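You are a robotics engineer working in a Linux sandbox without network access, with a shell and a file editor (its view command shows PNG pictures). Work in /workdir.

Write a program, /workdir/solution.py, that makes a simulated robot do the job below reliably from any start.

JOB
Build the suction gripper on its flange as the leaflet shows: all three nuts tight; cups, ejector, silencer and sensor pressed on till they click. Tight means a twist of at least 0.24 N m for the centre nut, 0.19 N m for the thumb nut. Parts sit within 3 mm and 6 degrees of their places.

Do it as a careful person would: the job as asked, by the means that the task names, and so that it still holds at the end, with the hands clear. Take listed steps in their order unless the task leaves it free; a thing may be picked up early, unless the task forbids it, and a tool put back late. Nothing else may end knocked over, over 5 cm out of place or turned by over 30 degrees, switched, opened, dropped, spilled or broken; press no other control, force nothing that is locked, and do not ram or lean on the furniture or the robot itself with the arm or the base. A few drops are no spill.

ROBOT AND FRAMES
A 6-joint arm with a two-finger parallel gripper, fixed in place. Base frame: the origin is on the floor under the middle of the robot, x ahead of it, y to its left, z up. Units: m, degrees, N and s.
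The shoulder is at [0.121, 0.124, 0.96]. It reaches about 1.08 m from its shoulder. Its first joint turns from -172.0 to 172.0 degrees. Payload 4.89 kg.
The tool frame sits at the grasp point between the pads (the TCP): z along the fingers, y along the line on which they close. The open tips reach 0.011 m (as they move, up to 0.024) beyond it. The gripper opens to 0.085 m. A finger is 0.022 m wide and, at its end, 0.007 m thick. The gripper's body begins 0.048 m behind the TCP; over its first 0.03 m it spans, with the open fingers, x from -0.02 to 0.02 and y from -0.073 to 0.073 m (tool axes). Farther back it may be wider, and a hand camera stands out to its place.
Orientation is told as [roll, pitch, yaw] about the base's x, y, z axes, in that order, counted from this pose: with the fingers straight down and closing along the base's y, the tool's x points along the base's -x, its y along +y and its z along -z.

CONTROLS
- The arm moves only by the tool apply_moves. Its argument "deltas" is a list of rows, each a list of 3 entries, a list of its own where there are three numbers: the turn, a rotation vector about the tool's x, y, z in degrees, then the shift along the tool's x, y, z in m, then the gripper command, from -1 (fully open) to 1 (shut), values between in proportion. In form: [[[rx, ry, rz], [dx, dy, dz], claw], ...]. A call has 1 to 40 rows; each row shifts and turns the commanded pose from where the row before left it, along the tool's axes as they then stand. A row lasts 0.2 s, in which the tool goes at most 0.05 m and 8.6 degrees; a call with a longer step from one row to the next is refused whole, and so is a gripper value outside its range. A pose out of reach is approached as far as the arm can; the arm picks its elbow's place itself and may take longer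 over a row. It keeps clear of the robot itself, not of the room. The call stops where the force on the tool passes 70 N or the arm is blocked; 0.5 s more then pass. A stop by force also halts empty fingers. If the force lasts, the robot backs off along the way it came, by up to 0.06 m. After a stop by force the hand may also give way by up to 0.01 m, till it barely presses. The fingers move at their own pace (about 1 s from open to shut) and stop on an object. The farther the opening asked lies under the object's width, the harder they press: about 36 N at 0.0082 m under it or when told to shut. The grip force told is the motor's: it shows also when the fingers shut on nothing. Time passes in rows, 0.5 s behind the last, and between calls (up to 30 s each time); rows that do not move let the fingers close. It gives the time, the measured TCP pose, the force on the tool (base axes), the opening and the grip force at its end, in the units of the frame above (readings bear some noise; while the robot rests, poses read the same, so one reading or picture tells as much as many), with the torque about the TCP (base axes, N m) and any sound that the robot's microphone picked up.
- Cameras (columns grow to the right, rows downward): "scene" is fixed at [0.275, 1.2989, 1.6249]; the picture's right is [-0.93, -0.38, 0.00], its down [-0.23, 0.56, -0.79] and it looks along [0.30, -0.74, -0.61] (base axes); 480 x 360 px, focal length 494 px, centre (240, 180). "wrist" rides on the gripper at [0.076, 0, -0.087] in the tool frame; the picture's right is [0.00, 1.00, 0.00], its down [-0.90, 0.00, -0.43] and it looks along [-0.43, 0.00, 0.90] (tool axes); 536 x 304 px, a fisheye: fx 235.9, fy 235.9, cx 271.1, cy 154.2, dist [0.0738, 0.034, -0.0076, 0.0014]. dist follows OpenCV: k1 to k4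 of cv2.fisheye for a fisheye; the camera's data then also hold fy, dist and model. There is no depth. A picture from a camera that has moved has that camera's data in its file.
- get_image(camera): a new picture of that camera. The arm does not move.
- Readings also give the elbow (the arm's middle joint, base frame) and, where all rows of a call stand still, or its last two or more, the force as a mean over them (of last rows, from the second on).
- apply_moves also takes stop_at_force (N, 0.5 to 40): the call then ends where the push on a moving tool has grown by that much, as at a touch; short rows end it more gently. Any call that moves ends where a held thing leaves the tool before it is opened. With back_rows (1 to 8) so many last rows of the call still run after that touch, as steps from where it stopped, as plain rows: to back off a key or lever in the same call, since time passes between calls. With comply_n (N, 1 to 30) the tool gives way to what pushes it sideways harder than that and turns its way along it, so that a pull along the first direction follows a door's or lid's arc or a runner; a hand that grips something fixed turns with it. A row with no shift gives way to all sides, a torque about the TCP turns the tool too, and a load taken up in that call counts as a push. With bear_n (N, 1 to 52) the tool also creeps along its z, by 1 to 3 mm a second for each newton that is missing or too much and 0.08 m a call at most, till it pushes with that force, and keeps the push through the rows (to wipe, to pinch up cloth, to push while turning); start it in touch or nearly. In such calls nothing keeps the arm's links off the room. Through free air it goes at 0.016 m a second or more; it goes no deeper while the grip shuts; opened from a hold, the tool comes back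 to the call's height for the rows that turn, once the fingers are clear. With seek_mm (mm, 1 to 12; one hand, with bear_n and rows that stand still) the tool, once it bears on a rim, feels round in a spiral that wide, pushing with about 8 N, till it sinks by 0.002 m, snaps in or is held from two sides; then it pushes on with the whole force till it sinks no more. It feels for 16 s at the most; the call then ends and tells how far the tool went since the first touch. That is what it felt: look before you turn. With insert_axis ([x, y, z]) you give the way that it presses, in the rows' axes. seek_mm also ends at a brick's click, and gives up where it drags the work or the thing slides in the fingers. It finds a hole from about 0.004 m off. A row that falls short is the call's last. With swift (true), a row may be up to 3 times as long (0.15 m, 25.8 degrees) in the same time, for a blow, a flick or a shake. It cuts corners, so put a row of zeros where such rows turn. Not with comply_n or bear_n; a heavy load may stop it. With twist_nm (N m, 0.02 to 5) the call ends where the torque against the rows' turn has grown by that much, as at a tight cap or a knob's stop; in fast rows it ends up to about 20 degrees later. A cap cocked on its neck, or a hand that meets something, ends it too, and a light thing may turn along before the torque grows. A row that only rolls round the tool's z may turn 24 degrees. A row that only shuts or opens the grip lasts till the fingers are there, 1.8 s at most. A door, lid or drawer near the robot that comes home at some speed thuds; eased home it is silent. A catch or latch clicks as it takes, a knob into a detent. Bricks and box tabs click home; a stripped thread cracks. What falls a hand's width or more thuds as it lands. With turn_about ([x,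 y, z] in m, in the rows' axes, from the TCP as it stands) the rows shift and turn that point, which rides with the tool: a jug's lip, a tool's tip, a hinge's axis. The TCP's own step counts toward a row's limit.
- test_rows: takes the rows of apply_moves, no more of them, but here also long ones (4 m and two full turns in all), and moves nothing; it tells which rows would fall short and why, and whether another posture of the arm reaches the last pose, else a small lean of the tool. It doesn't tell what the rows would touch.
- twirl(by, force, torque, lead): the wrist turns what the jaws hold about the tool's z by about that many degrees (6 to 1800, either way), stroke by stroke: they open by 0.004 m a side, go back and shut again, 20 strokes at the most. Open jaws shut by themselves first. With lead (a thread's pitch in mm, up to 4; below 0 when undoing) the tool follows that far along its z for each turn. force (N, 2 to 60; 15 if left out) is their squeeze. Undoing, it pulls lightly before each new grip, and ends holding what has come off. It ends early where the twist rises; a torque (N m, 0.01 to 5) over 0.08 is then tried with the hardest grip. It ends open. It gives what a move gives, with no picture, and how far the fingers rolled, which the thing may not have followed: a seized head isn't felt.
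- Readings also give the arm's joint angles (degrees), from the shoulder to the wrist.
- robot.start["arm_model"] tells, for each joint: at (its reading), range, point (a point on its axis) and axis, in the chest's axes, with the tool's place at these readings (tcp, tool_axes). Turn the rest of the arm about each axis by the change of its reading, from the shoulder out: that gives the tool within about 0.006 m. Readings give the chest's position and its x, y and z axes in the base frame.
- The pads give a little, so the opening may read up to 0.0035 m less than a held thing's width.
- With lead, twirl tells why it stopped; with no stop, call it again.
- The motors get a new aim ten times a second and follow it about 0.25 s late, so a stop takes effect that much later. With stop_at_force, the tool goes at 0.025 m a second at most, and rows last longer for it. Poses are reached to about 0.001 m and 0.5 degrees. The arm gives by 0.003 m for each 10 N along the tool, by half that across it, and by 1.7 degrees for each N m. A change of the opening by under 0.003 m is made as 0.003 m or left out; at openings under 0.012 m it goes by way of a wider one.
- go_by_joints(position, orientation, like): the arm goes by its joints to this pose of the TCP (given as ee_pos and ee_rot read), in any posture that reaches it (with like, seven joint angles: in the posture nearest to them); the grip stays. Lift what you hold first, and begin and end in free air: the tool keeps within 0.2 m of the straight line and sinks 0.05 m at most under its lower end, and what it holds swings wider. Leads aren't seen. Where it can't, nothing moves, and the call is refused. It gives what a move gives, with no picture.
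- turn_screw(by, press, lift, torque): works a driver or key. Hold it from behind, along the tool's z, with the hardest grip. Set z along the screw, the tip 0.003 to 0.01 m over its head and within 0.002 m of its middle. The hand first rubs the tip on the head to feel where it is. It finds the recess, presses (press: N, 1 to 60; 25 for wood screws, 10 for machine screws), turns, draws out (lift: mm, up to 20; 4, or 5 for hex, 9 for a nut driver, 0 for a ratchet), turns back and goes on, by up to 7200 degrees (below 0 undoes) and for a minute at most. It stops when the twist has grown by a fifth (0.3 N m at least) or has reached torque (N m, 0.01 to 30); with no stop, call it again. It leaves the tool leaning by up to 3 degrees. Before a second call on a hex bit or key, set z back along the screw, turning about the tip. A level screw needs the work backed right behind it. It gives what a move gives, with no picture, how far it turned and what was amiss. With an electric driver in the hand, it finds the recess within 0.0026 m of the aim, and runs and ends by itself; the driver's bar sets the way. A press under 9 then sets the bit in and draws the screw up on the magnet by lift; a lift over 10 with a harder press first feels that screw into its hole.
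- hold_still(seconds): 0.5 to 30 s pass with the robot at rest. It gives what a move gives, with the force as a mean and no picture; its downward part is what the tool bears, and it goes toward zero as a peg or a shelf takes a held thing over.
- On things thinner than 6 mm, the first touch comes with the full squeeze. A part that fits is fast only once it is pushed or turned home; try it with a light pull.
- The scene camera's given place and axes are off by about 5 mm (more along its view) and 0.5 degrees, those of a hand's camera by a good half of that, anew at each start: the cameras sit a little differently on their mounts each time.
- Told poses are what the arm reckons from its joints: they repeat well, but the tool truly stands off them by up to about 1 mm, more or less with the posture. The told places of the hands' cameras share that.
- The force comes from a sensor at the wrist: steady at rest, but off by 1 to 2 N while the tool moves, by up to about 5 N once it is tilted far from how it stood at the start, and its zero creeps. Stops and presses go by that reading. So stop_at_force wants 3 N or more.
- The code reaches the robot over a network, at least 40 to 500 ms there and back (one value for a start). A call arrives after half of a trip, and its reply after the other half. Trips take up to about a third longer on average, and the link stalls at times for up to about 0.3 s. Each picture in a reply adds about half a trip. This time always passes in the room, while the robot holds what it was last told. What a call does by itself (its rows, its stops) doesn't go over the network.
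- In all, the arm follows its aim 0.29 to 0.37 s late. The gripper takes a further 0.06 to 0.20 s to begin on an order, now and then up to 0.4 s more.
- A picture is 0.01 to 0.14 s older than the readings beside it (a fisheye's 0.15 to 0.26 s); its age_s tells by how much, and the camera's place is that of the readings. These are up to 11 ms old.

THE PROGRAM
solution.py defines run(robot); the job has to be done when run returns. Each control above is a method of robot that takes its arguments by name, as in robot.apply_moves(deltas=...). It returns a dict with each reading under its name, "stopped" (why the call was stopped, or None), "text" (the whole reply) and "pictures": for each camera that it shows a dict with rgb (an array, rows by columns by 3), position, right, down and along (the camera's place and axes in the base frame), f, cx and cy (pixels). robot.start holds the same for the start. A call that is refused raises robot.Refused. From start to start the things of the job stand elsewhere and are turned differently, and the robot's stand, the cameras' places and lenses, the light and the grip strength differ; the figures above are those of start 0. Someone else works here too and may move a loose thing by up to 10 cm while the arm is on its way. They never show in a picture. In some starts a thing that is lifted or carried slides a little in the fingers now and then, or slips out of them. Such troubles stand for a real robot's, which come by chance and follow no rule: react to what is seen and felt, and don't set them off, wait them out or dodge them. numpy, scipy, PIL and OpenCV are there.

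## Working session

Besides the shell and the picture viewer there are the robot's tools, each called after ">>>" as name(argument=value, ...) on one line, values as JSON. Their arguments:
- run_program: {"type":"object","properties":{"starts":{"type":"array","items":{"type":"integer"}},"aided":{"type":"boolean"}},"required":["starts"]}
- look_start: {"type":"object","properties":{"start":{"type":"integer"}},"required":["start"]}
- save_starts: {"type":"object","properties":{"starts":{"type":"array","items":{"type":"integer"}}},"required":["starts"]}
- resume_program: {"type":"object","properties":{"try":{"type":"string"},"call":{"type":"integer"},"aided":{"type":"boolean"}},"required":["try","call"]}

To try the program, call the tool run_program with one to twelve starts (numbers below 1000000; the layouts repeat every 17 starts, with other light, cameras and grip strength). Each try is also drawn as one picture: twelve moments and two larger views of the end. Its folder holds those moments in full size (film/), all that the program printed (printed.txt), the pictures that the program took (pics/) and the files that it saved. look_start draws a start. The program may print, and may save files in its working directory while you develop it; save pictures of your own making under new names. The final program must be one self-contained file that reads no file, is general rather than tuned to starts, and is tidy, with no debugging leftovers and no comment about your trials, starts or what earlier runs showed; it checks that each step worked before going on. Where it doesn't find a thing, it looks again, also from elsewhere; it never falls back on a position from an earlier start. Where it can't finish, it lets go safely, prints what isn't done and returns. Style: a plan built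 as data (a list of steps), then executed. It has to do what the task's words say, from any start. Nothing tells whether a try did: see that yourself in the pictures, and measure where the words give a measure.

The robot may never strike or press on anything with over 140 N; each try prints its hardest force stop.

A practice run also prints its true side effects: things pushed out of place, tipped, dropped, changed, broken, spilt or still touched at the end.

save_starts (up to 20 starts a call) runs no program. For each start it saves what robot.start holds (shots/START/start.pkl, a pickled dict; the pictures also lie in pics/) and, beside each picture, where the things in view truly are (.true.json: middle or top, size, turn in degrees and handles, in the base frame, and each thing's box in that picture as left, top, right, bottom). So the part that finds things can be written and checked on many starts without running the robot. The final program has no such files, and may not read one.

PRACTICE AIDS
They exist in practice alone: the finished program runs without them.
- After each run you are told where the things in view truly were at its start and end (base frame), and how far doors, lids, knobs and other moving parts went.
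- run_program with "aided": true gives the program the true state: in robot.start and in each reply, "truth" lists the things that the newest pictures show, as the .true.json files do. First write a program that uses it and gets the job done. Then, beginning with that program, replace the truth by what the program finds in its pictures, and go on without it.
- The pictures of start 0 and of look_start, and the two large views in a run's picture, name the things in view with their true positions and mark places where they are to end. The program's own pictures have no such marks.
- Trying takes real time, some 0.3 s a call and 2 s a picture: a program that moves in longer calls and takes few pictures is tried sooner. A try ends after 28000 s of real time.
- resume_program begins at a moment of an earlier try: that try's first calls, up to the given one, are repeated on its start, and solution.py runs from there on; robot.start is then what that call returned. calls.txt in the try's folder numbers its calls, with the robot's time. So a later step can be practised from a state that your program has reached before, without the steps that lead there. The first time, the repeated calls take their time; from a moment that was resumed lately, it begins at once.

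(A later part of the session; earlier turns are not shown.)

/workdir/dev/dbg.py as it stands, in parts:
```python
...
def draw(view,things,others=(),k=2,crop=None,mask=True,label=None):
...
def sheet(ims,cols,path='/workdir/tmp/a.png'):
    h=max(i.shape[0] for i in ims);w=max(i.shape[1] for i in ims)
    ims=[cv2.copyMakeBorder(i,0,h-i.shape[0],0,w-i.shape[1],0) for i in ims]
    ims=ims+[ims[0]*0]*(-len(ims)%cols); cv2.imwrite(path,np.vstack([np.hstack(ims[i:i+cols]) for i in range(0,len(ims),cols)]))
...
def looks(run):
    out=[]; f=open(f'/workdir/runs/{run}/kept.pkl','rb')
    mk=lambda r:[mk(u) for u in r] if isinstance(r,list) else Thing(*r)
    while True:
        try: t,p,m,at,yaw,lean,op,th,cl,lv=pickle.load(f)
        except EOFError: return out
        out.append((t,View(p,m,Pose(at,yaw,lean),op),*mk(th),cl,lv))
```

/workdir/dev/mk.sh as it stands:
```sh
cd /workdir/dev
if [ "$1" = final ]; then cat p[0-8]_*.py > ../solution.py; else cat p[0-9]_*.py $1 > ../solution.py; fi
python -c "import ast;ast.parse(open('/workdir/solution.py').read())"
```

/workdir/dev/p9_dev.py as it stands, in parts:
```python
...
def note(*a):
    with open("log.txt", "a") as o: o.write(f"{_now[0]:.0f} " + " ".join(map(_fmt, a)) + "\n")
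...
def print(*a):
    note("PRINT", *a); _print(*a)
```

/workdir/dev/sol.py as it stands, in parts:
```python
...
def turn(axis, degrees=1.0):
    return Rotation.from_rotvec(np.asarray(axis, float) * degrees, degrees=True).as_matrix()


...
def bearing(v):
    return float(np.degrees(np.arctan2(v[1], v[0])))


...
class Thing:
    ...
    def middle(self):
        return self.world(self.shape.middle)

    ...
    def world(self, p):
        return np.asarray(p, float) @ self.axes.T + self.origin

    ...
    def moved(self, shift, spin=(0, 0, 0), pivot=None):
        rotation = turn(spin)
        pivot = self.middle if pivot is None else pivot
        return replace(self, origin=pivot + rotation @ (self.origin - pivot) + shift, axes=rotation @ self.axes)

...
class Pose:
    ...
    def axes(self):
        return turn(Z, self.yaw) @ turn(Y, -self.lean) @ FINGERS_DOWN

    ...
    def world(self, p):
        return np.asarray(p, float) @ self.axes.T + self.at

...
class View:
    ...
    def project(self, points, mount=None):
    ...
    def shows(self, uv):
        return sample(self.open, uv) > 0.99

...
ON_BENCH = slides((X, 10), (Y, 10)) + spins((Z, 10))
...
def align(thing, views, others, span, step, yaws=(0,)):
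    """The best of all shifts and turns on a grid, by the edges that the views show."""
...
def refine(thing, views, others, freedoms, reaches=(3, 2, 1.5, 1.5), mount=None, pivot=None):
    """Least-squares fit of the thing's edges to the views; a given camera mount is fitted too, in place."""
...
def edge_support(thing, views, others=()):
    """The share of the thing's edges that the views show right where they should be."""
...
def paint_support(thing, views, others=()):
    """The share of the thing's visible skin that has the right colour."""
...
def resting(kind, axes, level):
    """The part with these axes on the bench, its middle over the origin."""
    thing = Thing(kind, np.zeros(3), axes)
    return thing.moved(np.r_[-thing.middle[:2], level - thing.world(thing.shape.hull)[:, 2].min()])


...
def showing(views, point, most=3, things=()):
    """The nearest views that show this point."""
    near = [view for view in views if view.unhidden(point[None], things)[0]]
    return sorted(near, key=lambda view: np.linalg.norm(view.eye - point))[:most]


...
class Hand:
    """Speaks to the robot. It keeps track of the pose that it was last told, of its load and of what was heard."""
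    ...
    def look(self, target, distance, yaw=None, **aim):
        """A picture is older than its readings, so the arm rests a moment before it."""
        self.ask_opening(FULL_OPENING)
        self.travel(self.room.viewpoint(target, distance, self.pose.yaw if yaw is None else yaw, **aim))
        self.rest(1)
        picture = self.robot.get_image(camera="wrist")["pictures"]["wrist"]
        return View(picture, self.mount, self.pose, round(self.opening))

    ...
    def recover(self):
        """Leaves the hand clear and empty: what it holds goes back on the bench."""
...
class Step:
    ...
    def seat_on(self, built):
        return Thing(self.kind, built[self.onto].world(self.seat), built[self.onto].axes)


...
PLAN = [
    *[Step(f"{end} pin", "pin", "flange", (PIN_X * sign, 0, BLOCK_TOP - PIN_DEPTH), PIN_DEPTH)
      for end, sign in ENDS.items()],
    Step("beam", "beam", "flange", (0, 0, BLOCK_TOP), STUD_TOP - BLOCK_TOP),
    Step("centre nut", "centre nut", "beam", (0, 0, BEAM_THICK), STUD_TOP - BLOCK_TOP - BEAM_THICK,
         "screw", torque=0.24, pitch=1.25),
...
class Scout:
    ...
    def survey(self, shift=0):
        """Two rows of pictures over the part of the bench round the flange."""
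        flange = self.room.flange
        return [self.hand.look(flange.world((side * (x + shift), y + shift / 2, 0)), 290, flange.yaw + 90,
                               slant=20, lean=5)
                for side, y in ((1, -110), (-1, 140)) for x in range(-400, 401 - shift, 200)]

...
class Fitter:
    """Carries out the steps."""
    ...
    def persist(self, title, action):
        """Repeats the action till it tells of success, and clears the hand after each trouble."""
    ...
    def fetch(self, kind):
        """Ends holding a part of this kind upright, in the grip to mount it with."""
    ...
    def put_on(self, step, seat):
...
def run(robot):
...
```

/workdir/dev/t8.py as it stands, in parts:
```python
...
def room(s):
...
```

>>> run_program(starts=[1,2,3,4])

```text
start 1: the program ran to its end; ended at 1519 s after 546 calls; force stops 0; side effects: none; picture: runs/012_start1/film.png
truly, at the start (base frame, m): dowel pin middle [0.872, 0.26, 0.754], turned -179.0 degrees; gripper beam middle [0.74, 0.377, 0.757], turned 92.0 degrees; cross arm middle [0.595, 0.464, 0.762], turned -96.0 degrees; spacer sleeve middle [0.679, 0.37, 0.752], turned -117.0 degrees; spacer sleeve middle [0.561, 0.387, 0.752], turned -66.0 degrees; cross arm middle [0.741, 0.567, 0.762], turned -109.0 degrees; spacer sleeve middle [0.502, 0.398, 0.752], turned -89.0 degrees; spacer sleeve middle [0.451, 0.557, 0.752], turned -30.0 degrees; centre nut middle [0.577, 0.663, 0.751], turned -35.0 degrees; thumb nut middle [0.485, 0.633, 0.748], turned -121.0 degrees; suction cup middle [0.508, 0.333, 0.753], turned 120.0 degrees; suction cup middle [0.508, -0.028, 0.753], turned -74.0 degrees; thumb nut middle [0.483, 0.491, 0.748], turned 102.0 degrees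; suction cup middle [0.506, 0.085, 0.753], turned 3.0 degrees; suction cup middle [0.611, 0.169, 0.753], turned 16.0 degrees; vacuum ejector middle [0.589, -0.064, 0.757], turned -104.0 degrees
truly, at the end (base frame, m): gripper beam middle [0.636, 0.287, 0.801], turned -90.0 degrees; cross arm middle [0.636, 0.391, 0.817], turned -90.0 degrees; spacer sleeve middle [0.685, 0.181, 0.819], turned 152.0 degrees; spacer sleeve middle [0.686, 0.391, 0.819], turned -99.0 degrees; cross arm middle [0.635, 0.181, 0.817], turned -90.0 degrees; spacer sleeve middle [0.587, 0.392, 0.819], turned -89.0 degrees; spacer sleeve middle [0.585, 0.182, 0.819], turned -28.0 degrees; centre nut middle [0.636, 0.286, 0.811], turned -101.0 degrees; thumb nut middle [0.636, 0.182, 0.815], turned 171.0 degrees; suction cup middle [0.585, 0.182, 0.844], turned 148.0 degrees; suction cup middle [0.586, 0.392, 0.844], turned -54.0 degrees; thumb nut middle [0.636, 0.392, 0.815], turned 37.0 degrees; suction cup middle [0.685, 0.181, 0.844], turned 24.0 degrees; suction cup middle [0.686, 0.391, 0.844], turned 8.0 degrees; vacuum ejector middle [0.636, 0.227, 0.817], turned 90.0 degrees; silencer middle [0.636, 0.227, 0.84], turned -164.0 degrees
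far left cup: the cup slipped out of the fingers
near left cup: the cup slipped out of the fingers
near right cup: the cup slipped out of the fingers
The gripper is built.

start 2: the program ran to its end; ended at 355 s after 195 calls; force stops 0; side effects: none; picture: runs/012_start2/film.png
truly, at the start (base frame, m): dowel pin middle [0.512, 0.073, 0.754], turned -97.0 degrees; dowel pin middle [0.476, 0.157, 0.754], turned 74.0 degrees; gripper beam middle [0.729, 0.209, 0.757], turned -100.0 degrees; cross arm middle [0.713, 0.433, 0.762], turned 64.0 degrees; spacer sleeve middle [0.71, 0.647, 0.752], turned -81.0 degrees; spacer sleeve middle [0.514, 0.45, 0.752], turned 162.0 degrees; cross arm middle [0.804, 0.524, 0.762], turned 85.0 degrees; spacer sleeve middle [0.676, 0.583, 0.752], turned -70.0 degrees; spacer sleeve middle [0.447, 0.323, 0.752], turned 11.0 degrees; centre nut middle [0.447, 0.47, 0.751], turned 167.0 degrees; thumb nut middle [0.594, 0.332, 0.748], turned 71.0 degrees; suction cup middle [0.789, -0.006, 0.753], turned -112.0 degrees; suction cup middle [0.798, 0.048, 0.753], turned -75.0 degrees; thumb nut middle [0.588, 0.392, 0.748], turned 110.0 degrees; suction cup middle [0.469, -0.156, 0.753], turned 83.0 degrees; suction cup middle [0.444, -0.02, 0.753], turned -117.0 degrees
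truly, at the end (base frame, m): dowel pin middle [0.585, 0.258, 0.784], turned 12.0 degrees; dowel pin middle [0.571, 0.251, 0.788], turned 85.0 degrees; gripper beam middle [0.729, 0.209, 0.757], turned -100.0 degrees; cross arm middle [0.713, 0.433, 0.762], turned 64.0 degrees; spacer sleeve middle [0.71, 0.647, 0.752], turned -81.0 degrees; spacer sleeve middle [0.514, 0.45, 0.752], turned 162.0 degrees; cross arm middle [0.804, 0.524, 0.762], turned 85.0 degrees; spacer sleeve middle [0.676, 0.583, 0.752], turned -70.0 degrees; spacer sleeve middle [0.447, 0.323, 0.752], turned 11.0 degrees; centre nut middle [0.447, 0.47, 0.751], turned 167.0 degrees; thumb nut middle [0.594, 0.332, 0.748], turned 71.0 degrees; suction cup middle [0.798, 0.048, 0.753], turned -75.0 degrees; thumb nut middle [0.588, 0.392, 0.748], turned 110.0 degrees; suction cup middle [0.469, -0.156, 0.753], turned 83.0 degrees; suction cup middle [0.444, -0.02, 0.753], turned -117.0 degrees; vacuum ejector middle [0.434, 0.182, 0.757], turned -40.0 degrees
left pin: the pin slipped out of the fingers
right pin: the pin was not between the fingers
right pin: the fingers met something at the pin
right pin: the fingers met something at the pin
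right pin: the fingers met something at the pin
right pin: the fingers met something at the pin
right pin: the fingers met something at the pin
Stopped: all attempts at the right pin failed.
Not done: right pin, beam, centre nut, left cross arm, right cross arm, left thumb nut, right thumb nut, far left sleeve, near left sleeve, far right sleeve, near right sleeve, far left cup, near left cup, far right cup, near right cup, sensor, ejector, silencer

start 3: the program ran to its end; ended at 464 s after 264 calls; force stops 0; side effects: none; picture: runs/012_start3/film.png
truly, at the start (base frame, m): dowel pin middle [0.535, 0.126, 0.754], turned -169.0 degrees; dowel pin middle [0.646, 0.178, 0.754], turned 72.0 degrees; gripper beam middle [0.451, 0.26, 0.757], turned 96.0 degrees; cross arm middle [0.77, 0.326, 0.762], turned -81.0 degrees; spacer sleeve middle [0.622, 0.385, 0.752], turned 119.0 degrees; spacer sleeve middle [0.573, 0.49, 0.752], turned -177.0 degrees; cross arm middle [0.686, 0.631, 0.762], turned 103.0 degrees; spacer sleeve middle [0.717, 0.556, 0.752], turned -116.0 degrees; spacer sleeve middle [0.524, 0.421, 0.752], turned -22.0 degrees; centre nut middle [0.581, 0.442, 0.751], turned 120.0 degrees; thumb nut middle [0.441, 0.454, 0.748], turned 81.0 degrees; suction cup middle [0.766, 0.246, 0.753], turned 19.0 degrees; suction cup middle [0.853, 0.006, 0.753], turned -113.0 degrees; thumb nut middle [0.431, 0.724, 0.748], turned 160.0 degrees; suction cup middle [0.637, -0.087, 0.753], turned -150.0 degrees; suction cup middle [0.622, 0.117, 0.753], turned -168.0 degrees
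truly, at the end (base frame, m): dowel pin middle [0.585, 0.306, 0.784], turned -78.0 degrees; dowel pin middle [0.585, 0.262, 0.784], turned -82.0 degrees; gripper beam middle [0.48, 0.273, 0.758], turned 92.0 degrees; cross arm middle [0.77, 0.326, 0.762], turned -81.0 degrees; spacer sleeve middle [0.654, 0.496, 0.752], turned 135.0 degrees; spacer sleeve middle [0.573, 0.49, 0.752], turned -177.0 degrees; cross arm middle [0.686, 0.631, 0.762], turned 103.0 degrees; spacer sleeve middle [0.717, 0.556, 0.752], turned -116.0 degrees; spacer sleeve middle [0.504, 0.496, 0.752], turned -23.0 degrees; centre nut middle [0.581, 0.442, 0.751], turned 120.0 degrees; thumb nut middle [0.441, 0.454, 0.748], turned 81.0 degrees; suction cup middle [0.766, 0.246, 0.753], turned 19.0 degrees; suction cup middle [0.853, 0.006, 0.753], turned -113.0 degrees; thumb nut middle [0.431, 0.724, 0.748], turned 160.0 degrees; suction cup middle [0.637, -0.087, 0.753], turned -150.0 degrees; suction cup middle [0.625, 0.067, 0.753], turned -170.0 degrees
left pin: the pin slipped out of the fingers
right pin: the pin was not between the fingers
right pin: the fingers met something at the pin
beam: the beam slipped out of the fingers
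beam: the fingers met something at the beam
beam: the fingers met something at the beam
beam: the fingers met something at the beam
beam: the fingers met something at the beam
Stopped: all attempts at the beam failed.
Not done: beam, centre nut, left cross arm, right cross arm, left thumb nut, right thumb nut, far left sleeve, near left sleeve, far right sleeve, near right sleeve, far left cup, near left cup, far right cup, near right cup, sensor, ejector, silencer

start 4: the program ran to its end; ended at 158 s after 108 calls; force stops 0; side effects: none; picture: runs/012_start4/film.png
truly, at the start (base frame, m): dowel pin middle [0.575, 0.506, 0.754], turned -118.0 degrees; gripper beam middle [0.759, 0.414, 0.757], turned -72.0 degrees; cross arm middle [0.758, 0.77, 0.762], turned -132.0 degrees; spacer sleeve middle [0.445, 0.479, 0.752], turned -1.0 degrees; spacer sleeve middle [0.47, 0.366, 0.752], turned -146.0 degrees; cross arm middle [0.715, 0.619, 0.762], turned 134.0 degrees; spacer sleeve middle [0.519, 0.593, 0.752], turned -89.0 degrees; spacer sleeve middle [0.563, 0.643, 0.752], turned 44.0 degrees; centre nut middle [0.553, 0.703, 0.751], turned -148.0 degrees; thumb nut middle [0.466, 0.689, 0.748], turned -105.0 degrees; suction cup middle [0.562, 0.089, 0.753], turned -159.0 degrees; suction cup middle [0.646, 0.186, 0.753], turned -82.0 degrees; thumb nut middle [0.627, 0.473, 0.748], turned -131.0 degrees; suction cup middle [0.662, 0.286, 0.753], turned -117.0 degrees; suction cup middle [0.479, 0.006, 0.753], turned -88.0 degrees; vacuum ejector middle [0.488, 0.294, 0.757], turned -37.0 degrees
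truly, at the end (base frame, m): dowel pin middle [0.598, 0.462, 0.744], turned 49.0 degrees; dowel pin middle [0.593, 0.399, 0.788], turned 33.0 degrees; gripper beam middle [0.759, 0.414, 0.757], turned -72.0 degrees; cross arm middle [0.758, 0.77, 0.762], turned -132.0 degrees; spacer sleeve middle [0.445, 0.479, 0.752], turned -1.0 degrees; spacer sleeve middle [0.47, 0.366, 0.752], turned -146.0 degrees; cross arm middle [0.715, 0.619, 0.762], turned 134.0 degrees; spacer sleeve middle [0.519, 0.593, 0.752], turned -89.0 degrees; spacer sleeve middle [0.563, 0.643, 0.752], turned 44.0 degrees; centre nut middle [0.553, 0.703, 0.751], turned -148.0 degrees; thumb nut middle [0.466, 0.689, 0.748], turned -105.0 degrees; suction cup middle [0.562, 0.089, 0.753], turned -159.0 degrees; suction cup middle [0.646, 0.186, 0.753], turned -82.0 degrees; thumb nut middle [0.627, 0.473, 0.748], turned -131.0 degrees; suction cup middle [0.662, 0.286, 0.753], turned -117.0 degrees; suction cup middle [0.479, 0.006, 0.753], turned -88.0 degrees
left pin: the pin slipped out of the fingers
left pin: the pin slipped out of the fingers
left pin: there is no way to take the pin
left pin: there is no way to take the pin
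Stopped: all attempts at the left pin failed.
Not done: left pin, right pin, beam, centre nut, left cross arm, right cross arm, left thumb nut, right thumb nut, far left sleeve, near left sleeve, far right sleeve, near right sleeve, far left cup, near left cup, far right cup, near right cup, sensor, ejector, silencer
```

```bash
cd /workdir; for s in 2 3 4; do echo "== $s"; cut -c1-170 runs/012_start$s/log.txt | head -90; done
```

```text
== 2
31   survey
72 flange <flange [584.,233.7,739.6] t0> [-0.8,0.8,-2.7,-0.4,0.1,0.] {}
72 STEP left pin
85   confirm pin <pin [474.7,155.4,739.2] t0> [-0.1,0.2,0.] 0.24
92   grip pin <G L0 c0> w 8.20 off [-0.7,0.2,-0.]
98     stopped stopped in row 16: the held thing left the tool; the commanded pose is now the measured one
98   LOSE <pin [584.2,256.,806.2] t0>
98 PRINT left pin: the pin slipped out of the fingers
98   RECOVER None
110   feel pin None 
114   confirm pin <pin [511.6,71.6,739.2] t0> [-0.,0.,0.] 0.31
122   grip pin <G L0 c0> w 8.20 off [0.1,-0.5,-0.3]
140     seek [2.2,1.8,0.] w 8.20 F [-0.5,-0.1,0.9]  stopped in row 3: it sank and 
147     seek [-3.4,-3.8,0.1] w 8.20 F [1.5,0.3,0.1]  stopped in row 3: it sank and 
154     seek [2.5,4.8,-0.3] w 8.20 F [0.4,-0.7,0.7]  stopped in row 3: it sank and 
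154   lowered [1.4,2.4,3.8] w 8.20
164   feel pin -0.00 
164 STEP right pin
164   LOOK ROUND [584.2,255.9,739.6]
172   survey
211   LOOK UNDER
239   confirm pin <pin [643.,203.1,757.3] t90> [1.7,-2.4,0.] 0.27
248   LOSE <pin [643.,203.1,757.3] t90>
250 PRINT right pin: the pin was not between the fingers
250   RECOVER None
255   LOOK ROUND [643.1,189.1,739.6]
267   confirm pin <pin [688.9,-6.1,743.3] t90> [0.9,-2.2,0.] 0.45
277 PRINT right pin: the fingers met something at the pin
277   RECOVER None
284   confirm pin <pin [690.4,-6.1,743.3] t90> [1.4,-0.,0.] 0.25
297 PRINT right pin: the fingers met something at the pin
297   RECOVER None
304   confirm pin None
307   confirm pin <pin [690.6,4.8,743.3] t90> [-0.1,-0.1,0.] 0.29
316 PRINT right pin: the fingers met something at the pin
316   RECOVER None
323   confirm pin <pin [690.2,5.,743.3] t90> [-0.3,0.2,0.] 0.29
332 PRINT right pin: the fingers met something at the pin
332   RECOVER None
340   confirm pin <pin [690.7,5.1,743.3] t90> [0.5,0.,0.] 0.29
349 PRINT right pin: the fingers met something at the pin
349 PRINT Stopped: all attempts at the right pin failed.
349 PRINT Not done: right pin, beam, centre nut, left cross arm, right cross arm, left thumb nut, right thumb nut, far left sleeve, near left sleeve, far right sleeve, ne
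349   RECOVER None
== 3
27   survey
60 flange <flange [585.4,285.6,740.2] t0> [-0.5,1.1,-0.9,-0.,0.1,-0.1] {}
60 STEP left pin
72   confirm pin <pin [646.4,178.7,739.8] t0> [-0.1,-0.6,0.] 0.49
79   grip pin <G L0 c0> w 8.10 off [0.5,-0.2,-0.1]
82   DROP pin 0.12 <pin [639.2,193.7,799.8] t0>
82     heard None
86   LOSE <pin [639.1,193.7,799.8] t0>
86 PRINT left pin: the pin slipped out of the fingers
86   RECOVER None
98   feel pin None 
102   confirm pin <pin [535.7,125.9,739.8] t0> [0.,-0.2,0.] 0.29
109   grip pin <G L0 c0> w 8.10 off [0.7,0.5,0.7]
127     seek [0.,-1.8,-13.2] w 8.10 F [0.,1.,0.7]  stopped in row 3: it sank and 
127   lowered [0.4,-2.1,-0.6] w 8.10
136   feel pin 0.10 
136 STEP right pin
136   LOOK ROUND [639.1,193.7,740.2]
147   confirm pin None
150   confirm pin None
153   confirm pin <pin [643.5,171.7,743.9] t90> [2.,-0.1,0.] 0.27
163   LOSE <pin [643.5,171.7,743.9] t90>
165 PRINT right pin: the pin was not between the fingers
165   RECOVER None
170   LOOK ROUND [642.3,185.5,740.2]
181   confirm pin None
184   confirm pin <pin [690.,85.9,743.9] t90> [-2.2,1.2,0.] 0.44
193 PRINT right pin: the fingers met something at the pin
193   RECOVER None
200   confirm pin None
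202   confirm pin <pin [658.4,120.1,743.9] t90> [-1.3,-0.9,0.] 0.52
215   grip pin <G L28 c32> w 8.10 off [-0.3,-0.7,0.1]
217   set_down pin <P [760.9,127.3,767.7] y-49 L-62>
235   confirm pin <pin [745.2,146.,739.8] t0> [0.2,0.4,0.] 0.53
242   grip pin <G L0 c0> w 8.10 off [0.7,0.4,0.4]
256     seek [-0.7,-1.7,-12.8] w 8.10 F [1.4,-0.5,0.8]  stopped in row 3: it sank and 
256   lowered [0.3,-2.1,-0.4] w 8.10
266   feel pin 0.00 
266 STEP beam
271   confirm cup <cup [622.6,117.5,740.2] t0> [-0.2,0.3,0.] 0.82
278   grip cup <G L0 c0> w 23.90 off [-0.1,-0.4,1.]
280   set_down cup <P [625.,65.5,776.6] y-2 L0>
293   confirm sleeve <sleeve [623.2,385.3,740.2] t0> [0.4,-0.2,0.] 0.77
301   grip sleeve <G L0 c0> w 14.80 off [0.6,0.4,-0.3]
303   set_down sleeve <P [655.7,495.5,774.4] y23 L0>
316   confirm sleeve <sleeve [524.5,421.6,740.2] t0> [-0.2,0.4,0.] 0.74
324   grip sleeve <G L0 c0> w 16.10 off [0.3,0.2,-0.2]
326   set_down sleeve <P [505.7,495.7,774.4] y30 L0>
340   confirm ejector <ejector [575.3,172.7,740.2] t0> [0.1,0.1,0.] 0.77
347   grip ejector <G L0 c0> w 28.10 off [-0.8,0.4,-0.5]
349   set_down ejector <P [545.,65.7,771.8] y-1 L0>
363   confirm beam <beam [450.8,261.,740.2] t0> [-0.3,0.,0.] 0.70
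370   grip beam <G L0 c1> w 35.90 off [0.3,-0.3,0.5]
373   DROP beam 0.50 <beam [517.9,272.9,809.8] t0>
373     heard None
378   LOSE <beam [517.6,273.1,809.7] t0>
378 PRINT beam: the beam slipped out of the fingers
378   RECOVER None
388   feel beam None 
388   LOOK ROUND [517.6,273.1,740.2]
406   confirm beam <beam [496.1,273.9,758.2] t90> [0.,-0.,0.] 0.63
413 PRINT beam: the fingers met something at the beam
413   RECOVER None
422   confirm beam <beam [496.4,273.8,758.2] t90> [0.3,-0.1,0.] 0.62
429 PRINT beam: the fingers met something at the beam
429   RECOVER None
437   confirm beam <beam [496.6,273.9,758.2] t90> [0.2,0.,0.] 0.62
443 PRINT beam: the fingers met something at the beam
443   RECOVER None
451   confirm beam <beam [497.3,274.,758.2] t90> [0.6,0.2,0.] 0.61
458 PRINT beam: the fingers met something at the beam
458 PRINT Stopped: all attempts at the beam failed.
458 PRINT Not done: beam, centre nut, left cross arm, right cross arm, left thumb nut, right thumb nut, far left sleeve, near left sleeve, far right sleeve, near right sl
458   RECOVER None
== 4
27   survey
59 flange <flange [585.7,386.2,739.3] t0> [-1.8,0.1,-6.,0.3,0.1,-0.3] {}
59 STEP left pin
70   confirm pin <pin [575.9,507.4,738.9] t0> [-0.1,0.3,0.] 0.31
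77   grip pin <G L0 c0> w 8.00 off [0.2,-0.2,0.3]
80   DROP pin 0.32 <pin [579.2,474.6,799.] t0>
80     heard None
84   LOSE <pin [579.,474.8,799.2] t0>
84 PRINT left pin: the pin slipped out of the fingers
84   RECOVER None
94   feel pin None 
99   confirm pin <pin [771.9,34.9,738.9] t0> [0.4,0.1,0.] 0.39
106   grip pin <G L0 c0> w 8.00 off [0.1,0.4,-0.4]
112     stopped stopped in row 18: the held thing left the tool; the commanded pose is now the measured one
112   LOSE <pin [584.9,408.,806.7] t0>
112 PRINT left pin: the pin slipped out of the fingers
112   RECOVER None
122   feel pin None 
122   LOOK ROUND [585.,408.,739.3]
133   LOSE <pin [738.4,178.9,743.] t90>
133   confirm pin None
133   LOOK ROUND [724.4,178.6,739.3]
143   confirm pin <pin [842.2,272.9,743.] t90> [-1.1,25.2,4.1] 0.58
143 PRINT left pin: there is no way to take the pin
143   RECOVER None
152   confirm pin <pin [847.1,338.5,743.] t90> [-0.,5.2,0.] 0.38
152 PRINT left pin: there is no way to take the pin
152 PRINT Stopped: all attempts at the left pin failed.
152 PRINT Not done: left pin, right pin, beam, centre nut, left cross arm, right cross arm, left thumb nut, right thumb nut, far left sleeve, near left sleeve, far right 
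152   RECOVER None
```

```bash
cd /workdir; ls runs | tr '\n' ' '; echo; grep -l "left the tool" runs/*/*.txt; for r in runs/*_start2 runs/*_start4; do echo "== $r"; ls $r | tr '\n' ' '; echo; cat $r/log.txt $r/printed.txt 2>/dev/null | head -14 | cut -c1-160; done
```

```text
002_start1 003_start0 004_start7 005_start0 005_start4 005_start5 006_start10 006_start11 006_start12 006_start13 006_start15 006_start4 006_start6 006_start9 007_start1 007_start11 007_start14 007_start16 007_start2 007_start3 007_start7 007_start8 008_start1 008_start7 009_start17 009_start21 009_start22 009_start24 009_start25 009_start27 009_start29 009_start32 010_start25 010_start32 011_start18 011_start19 011_start20 011_start25 012_start1 012_start2 012_start3 012_start4 
runs/012_start2/log.txt
runs/012_start4/log.txt
== runs/007_start2
calls.txt film film.png pics printed.txt solution.py survey.pkl 
CAL [584.03 233.63 739.41] -90.06 [-0.83  0.59 -2.54 -0.45  0.1   0.04] [0.7  0.73 0.64 0.79 0.79 0.74 0.86 0.75 0.78 0.63 0.81 0.8  0.71 0.63]
== runs/012_start2
calls.txt film film.png kept.pkl log.txt pics printed.txt solution.py 
31   survey
72 flange <flange [584.,233.7,739.6] t0> [-0.8,0.8,-2.7,-0.4,0.1,0.] {}
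72 STEP left pin
85   confirm pin <pin [474.7,155.4,739.2] t0> [-0.1,0.2,0.] 0.24
92   grip pin <G L0 c0> w 8.20 off [-0.7,0.2,-0.]
98     stopped stopped in row 16: the held thing left the tool; the commanded pose is now the measured one
98   LOSE <pin [584.2,256.,806.2] t0>
98 PRINT left pin: the pin slipped out of the fingers
98   RECOVER None
110   feel pin None 
114   confirm pin <pin [511.6,71.6,739.2] t0> [-0.,0.,0.] 0.31
122   grip pin <G L0 c0> w 8.20 off [0.1,-0.5,-0.3]
140     seek [2.2,1.8,0.] w 8.20 F [-0.5,-0.1,0.9]  stopped in row 3: it sank and 
147     seek [-3.4,-3.8,0.1] w 8.20 F [1.5,0.3,0.1]  stopped in row 3: it sank and 
== runs/005_start4
calls.txt film film.png pics printed.txt solution.py survey.pkl 
go [582.6 383.9 899.1] 24.4 0.0 [-0.5  0.6 -0.6] -0.1 -0.1 True 1.8
[589.0523282  390.53834612 734.00781057] -90.3096536390896 0.6028318940462255
go [588.9 358.5 851.2] -90.3 0 [-0.7 -0.  -0.5] 0.0 0.0 True 6.5
go [589.2 422.5 851.2] 89.7 0 [-0.7 -0.4 -0.4] 0.2 -0.0 True 12.2
time_s: 17.4
ee_pos: [0.5891, 0.3697, 0.8295]
ee_rot: [-0.1, -0.2, -0.2]
ft_force: [0.1, -1.5, -0.7]
ft_torque: [-0.11, 0.01, 0.0]
gripper_width: 0.0
gripper_force: 0.0
joint angles: [23.0, 32.3, 0.0, 96.9, 129.4, 90.2, 23.2]
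elbow: [0.2659, 0.0951, 1.319]
joints allow a turn about the tool's z of: [150.0, -190.0]
== runs/006_start4
calls.txt film film.png pics printed.txt solution.py survey.pkl 
CAL [585.96 386.26 739.41] -90.72 [-1.16  0.71 -5.64  0.5  -0.17  0.33] [0.6  0.69 0.56 0.7 ]
== runs/012_start4
calls.txt film film.png kept.pkl log.txt pics printed.txt solution.py 
27   survey
59 flange <flange [585.7,386.2,739.3] t0> [-1.8,0.1,-6.,0.3,0.1,-0.3] {}
59 STEP left pin
70   confirm pin <pin [575.9,507.4,738.9] t0> [-0.1,0.3,0.] 0.31
77   grip pin <G L0 c0> w 8.00 off [0.2,-0.2,0.3]
80   DROP pin 0.32 <pin [579.2,474.6,799.] t0>
80     heard None
84   LOSE <pin [579.,474.8,799.2] t0>
84 PRINT left pin: the pin slipped out of the fingers
84   RECOVER None
94   feel pin None 
99   confirm pin <pin [771.9,34.9,738.9] t0> [0.4,0.1,0.] 0.39
106   grip pin <G L0 c0> w 8.00 off [0.1,0.4,-0.4]
112     stopped stopped in row 18: the held thing left the tool; the commanded pose is now the measured one
```

View /workdir/runs/012_start2/film.png

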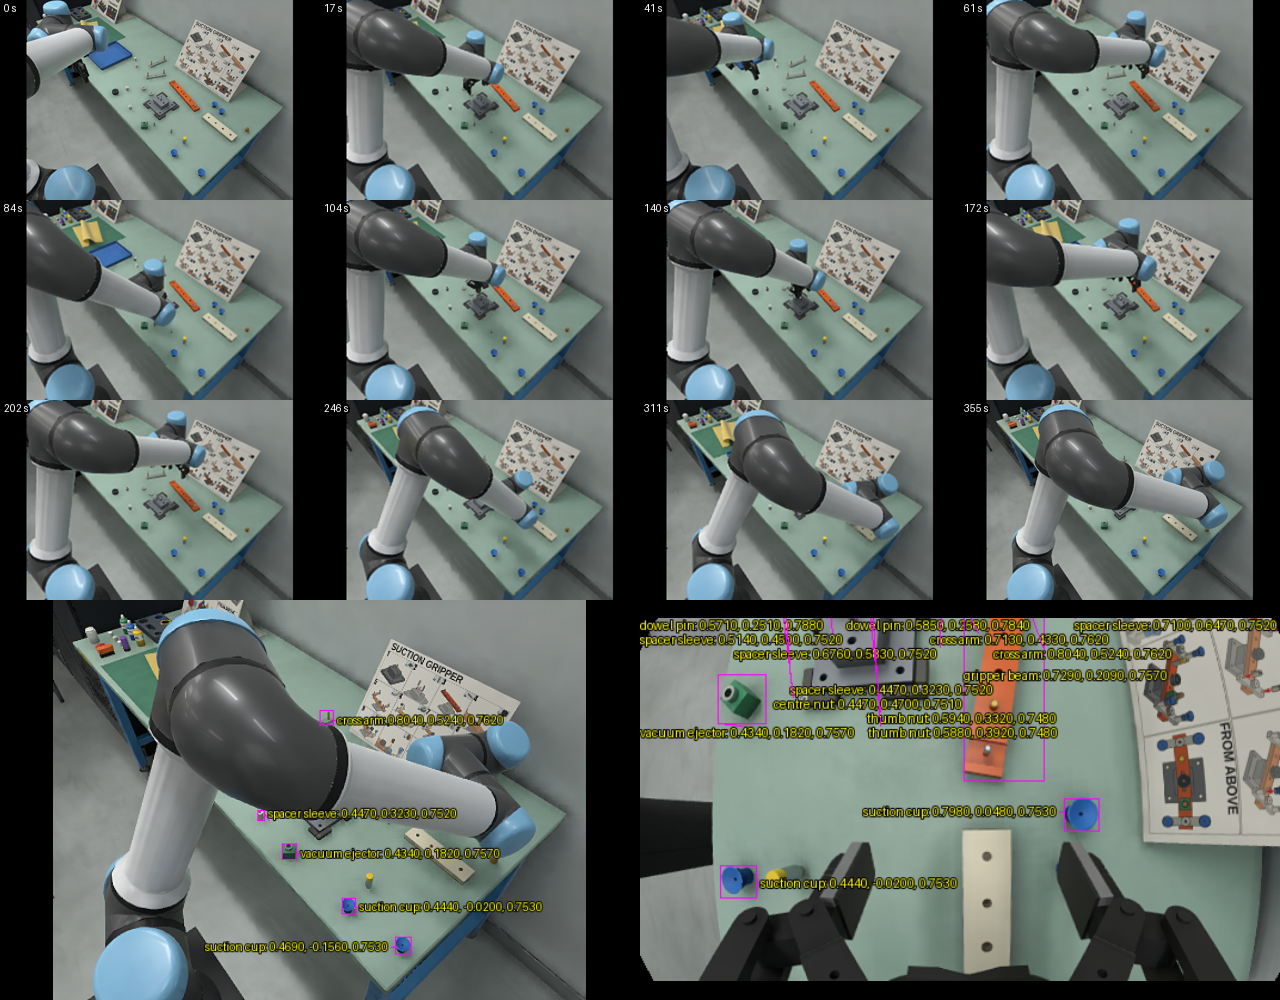

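```bash
cd /workdir/dev; cat > v7.py <<'EOF'
from dbg import *
def crops(run,t0,t1,pt,h=30,k=4):
    out=[]
    for t,v,loose,fixed,cl,lv in looks(run):
        pt=np.array(pt,float)
        if t0<=t<=t1 and v.shows(v.project(pt[None]))[0] and np.linalg.norm(v.eye-pt)<400:
            out.append(draw(v,[],k=k,crop=(v.project(pt),h),mask=False,label=f'{run[4:]} {t:.0f} d{np.linalg.norm(v.eye-pt):.0f}'))
    return out
if __name__=='__main__':
    a=crops('012_start2',100,350,(571,251,788))[:10]; b=crops('012_start4',113,160,(593,399,788))[:5]; c=crops('012_start4',90,160,(598,462,744))[:5]; d=crops('012_start3',90,205,(658,120,744))[:5]
    print(len(a),len(b),len(c),len(d)); sheet(a+b+c+d,5)
EOF
python v7.py
```

```text
9 4 3 5
```

View /workdir/tmp/a.png

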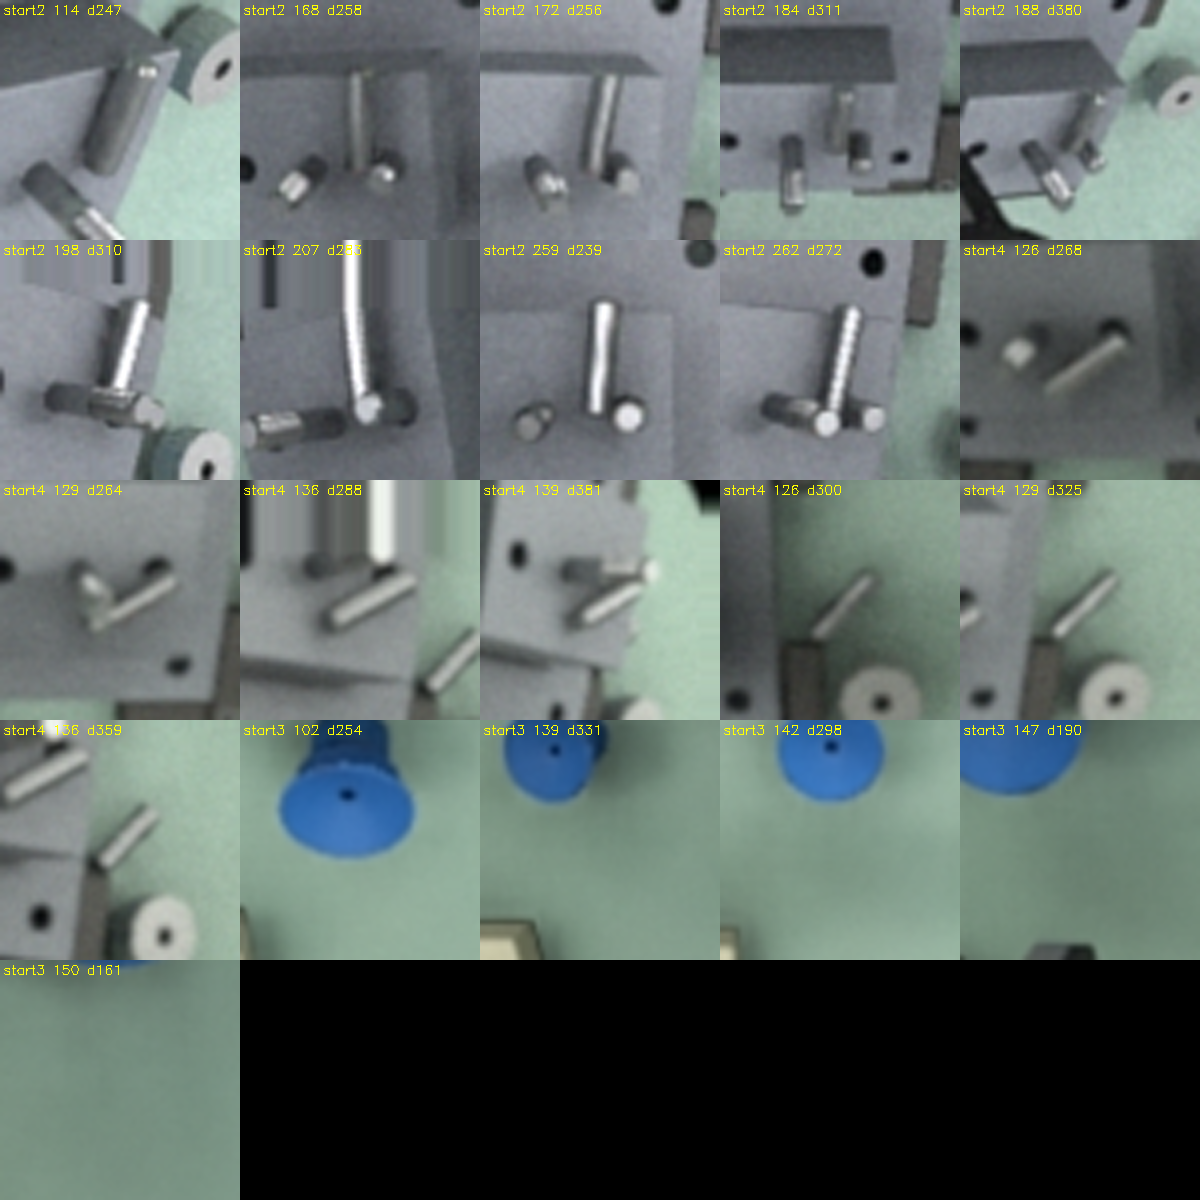

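```bash
cd /workdir/dev; cat > t13.py <<'EOF'
from dbg import *
def lying(x,y,z,yaw): 
    t=resting('pin',turn(Z,yaw)@turn(Y,90),z-3.75); return t.moved((x,y,0))
def report(run,t0,t1,pt,label):
    L=looks(run); pt=np.array(pt,float)
    V=[(t,v,loose+fixed) for t,v,loose,fixed,cl,lv in L if t0<=t<=t1 and v.shows(v.project(pt[None]))[0] and np.linalg.norm(v.eye-pt)<340]
    if not V: print(label,'none'); return
    others=[o for o in V[-1][2] if not (o.kind=='pin' and o.tilt>45)]
    p=align(lying(*pt,0),[v for _,v,_ in V][:3],others,4,1,np.arange(0,180,6))
    p=refine(p,[v for _,v,_ in V][:3],others,ON_BENCH,(3,2,1.5))
    print(label,p.middle.round(1),round(bearing(p.axes[:,2])),' '.join(f'{t:.0f}:{edge_support(p,[v],others):.2f}/{paint_support(p,[v],others):.2f}' for t,v,_ in V))
    old=showing([v for t,v,*_ in L if t<75],p.middle,things=others)
    print('    before',[(round(edge_support(p,[v],others),2),round(paint_support(p,[v],others),2)) for v in old])
    return [draw(v,[p],others,k=4,crop=(v.project(pt),25),mask=False,label=f'{label} {t:.0f}') for t,v,_ in V[:2]]
ims=[]
for a in [('012_start2',160,300,(571,251,787.4),'T block'),('012_start4',113,160,(593,399,787),'T block'),('012_start4',113,160,(598,462,743),'T bench'),
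 ('012_start2',210,245,(643,189,757.3),'F'),('012_start2',250,290,(689,-20,743.3),'F'),('012_start4',113,135,(724,178.6,743),'F'),('012_start4',133,145,(842,259,743),'F'),
 ('012_start3',136,155,(643,185,743.9),'?'),('012_start3',170,185,(690,72,743.9),'?'),('012_start3',195,205,(658,134,743.9),'T')]:
    ims+=report(*a) or []
sheet(ims,6)
EOF
python t13.py
```

```text
T block [570.7 247.9 787.3] -177 168:0.36/0.95 172:0.45/0.96 184:0.37/0.96 198:0.42/0.95 207:0.09/0.93 259:0.31/0.95 262:0.58/0.95
    before [(np.float64(0.0), np.float64(0.96)), (np.float64(0.28), np.float64(0.95)), (np.float64(0.0), np.float64(0.87))]
T block [594.2 401.4 786.9] 122 126:0.38/0.96 129:0.21/0.95 136:0.66/0.96
    before [(np.float64(0.04), np.float64(0.96)), (np.float64(0.2), np.float64(0.89)), (np.float64(0.05), np.float64(0.88))]
T bench [597.4 461.7 742.9] 140 126:0.41/0.77 129:0.67/0.88
    before [(np.float64(0.05), np.float64(0.01)), (np.float64(0.01), np.float64(0.0)), (np.float64(0.0), np.float64(0.0))]
F [638.2 190.7 757.2] 77 227:0.42/0.90 232:0.17/0.76 239:0.25/0.75
    before [(np.float64(0.28), np.float64(0.77)), (np.float64(0.09), np.float64(0.84)), (np.float64(0.16), np.float64(0.45))]
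F [688.7 -16.6 743.2] 90 262:0.47/0.84 267:0.56/0.78 284:0.08/0.85
    before [(np.float64(0.2), np.float64(0.87)), (np.float64(0.24), np.float64(0.84)), (np.float64(0.57), np.float64(0.84))]
F [724.5 183.2 742.9] 0 133:0.40/0.83
    before [(np.float64(0.38), np.float64(0.89)), (np.float64(0.34), np.float64(0.72)), (np.float64(0.09), np.float64(0.81))]
F [841.2 258.6 742.9] 86 133:0.38/0.91 143:0.59/0.95
    before [(np.float64(0.42), np.float64(0.96)), (np.float64(0.26), np.float64(0.9)), (np.float64(0.17), np.float64(0.83))]
? [641.8 185.8 743.8] 98 139:0.55/0.66 142:0.64/0.67 147:0.57/0.64 150:0.42/0.76 153:0.51/0.63
    before [(np.float64(0.0), np.float64(0.15)), (np.float64(0.02), np.float64(0.28)), (np.float64(0.01), np.float64(0.23))]
? [689.9  71.2 743.8] 89 177:0.48/0.77 181:0.43/0.78 184:0.54/0.76
    before [(np.float64(0.3), np.float64(0.83)), (np.float64(0.44), np.float64(0.8)), (np.float64(0.21), np.float64(0.8))]
T [657.8 129.2 743.8] 0 200:0.00/0.00 202:0.05/0.00
    before [(np.float64(0.0), np.float64(0.0)), (np.float64(0.0), np.float64(0.0)), (np.float64(0.0), np.float64(0.0))]
```

View /workdir/tmp/a.png

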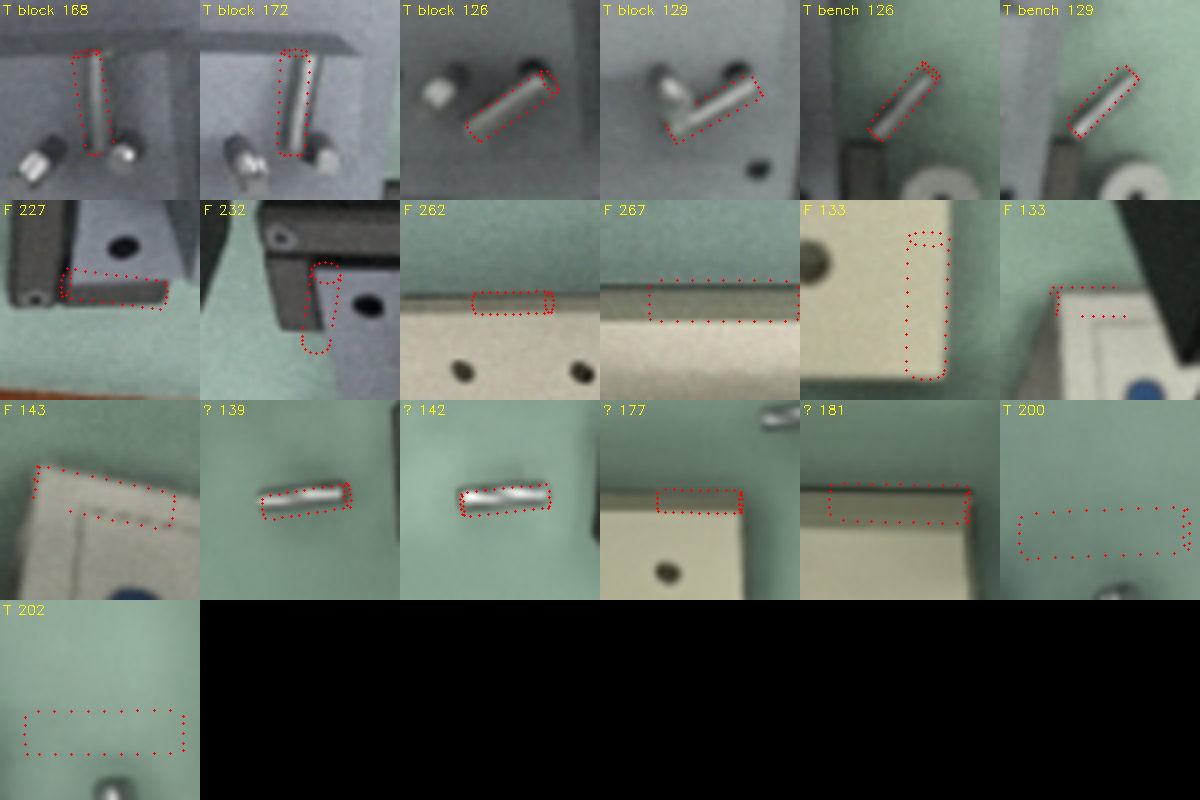

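```bash
cd /workdir/dev; cat > f2.py <<'EOF'


_call = Hand.call
def _counted(self, control, free=False, **k):
    if self.load is not None: note("      call", len(k.get("deltas", [])), self.at, "->", self.aim_at, "w", self.opening)
    return _call(self, control, free, **k)
Hand.call = _counted
def run(robot):
    fitter = Fitter(robot, PLAN)
    fitter.persist("survey", fitter.prepare)
    for step in PLAN[:2]:
        seat = step.seat_on(fitter.built)
        try:
            note("STEP", step)
            fitter.fetch(step.kind); fitter.put_on(step, seat)
            fitter.built[step.title] = seat; fitter.scout.wanted[step.kind] -= 1
        except Trouble as t:
            print(step.title, t, fitter.hand.reply["text"])
            fitter.hand.recover()
            if "slipped" in str(t):
                fl = fitter.room.flange
                for way in (0, 180, 90): fitter.hand.look(fl.world((0, 0, 40)), 170, fl.yaw + way, slant=15)
                fitter.scout.survey()
                fitter.hand.look(fl.world((0, 0, 40)), 170, fl.yaw + 90, slant=15)
            break
EOF
sh mk.sh f2.py
```

```text
(no output)
```

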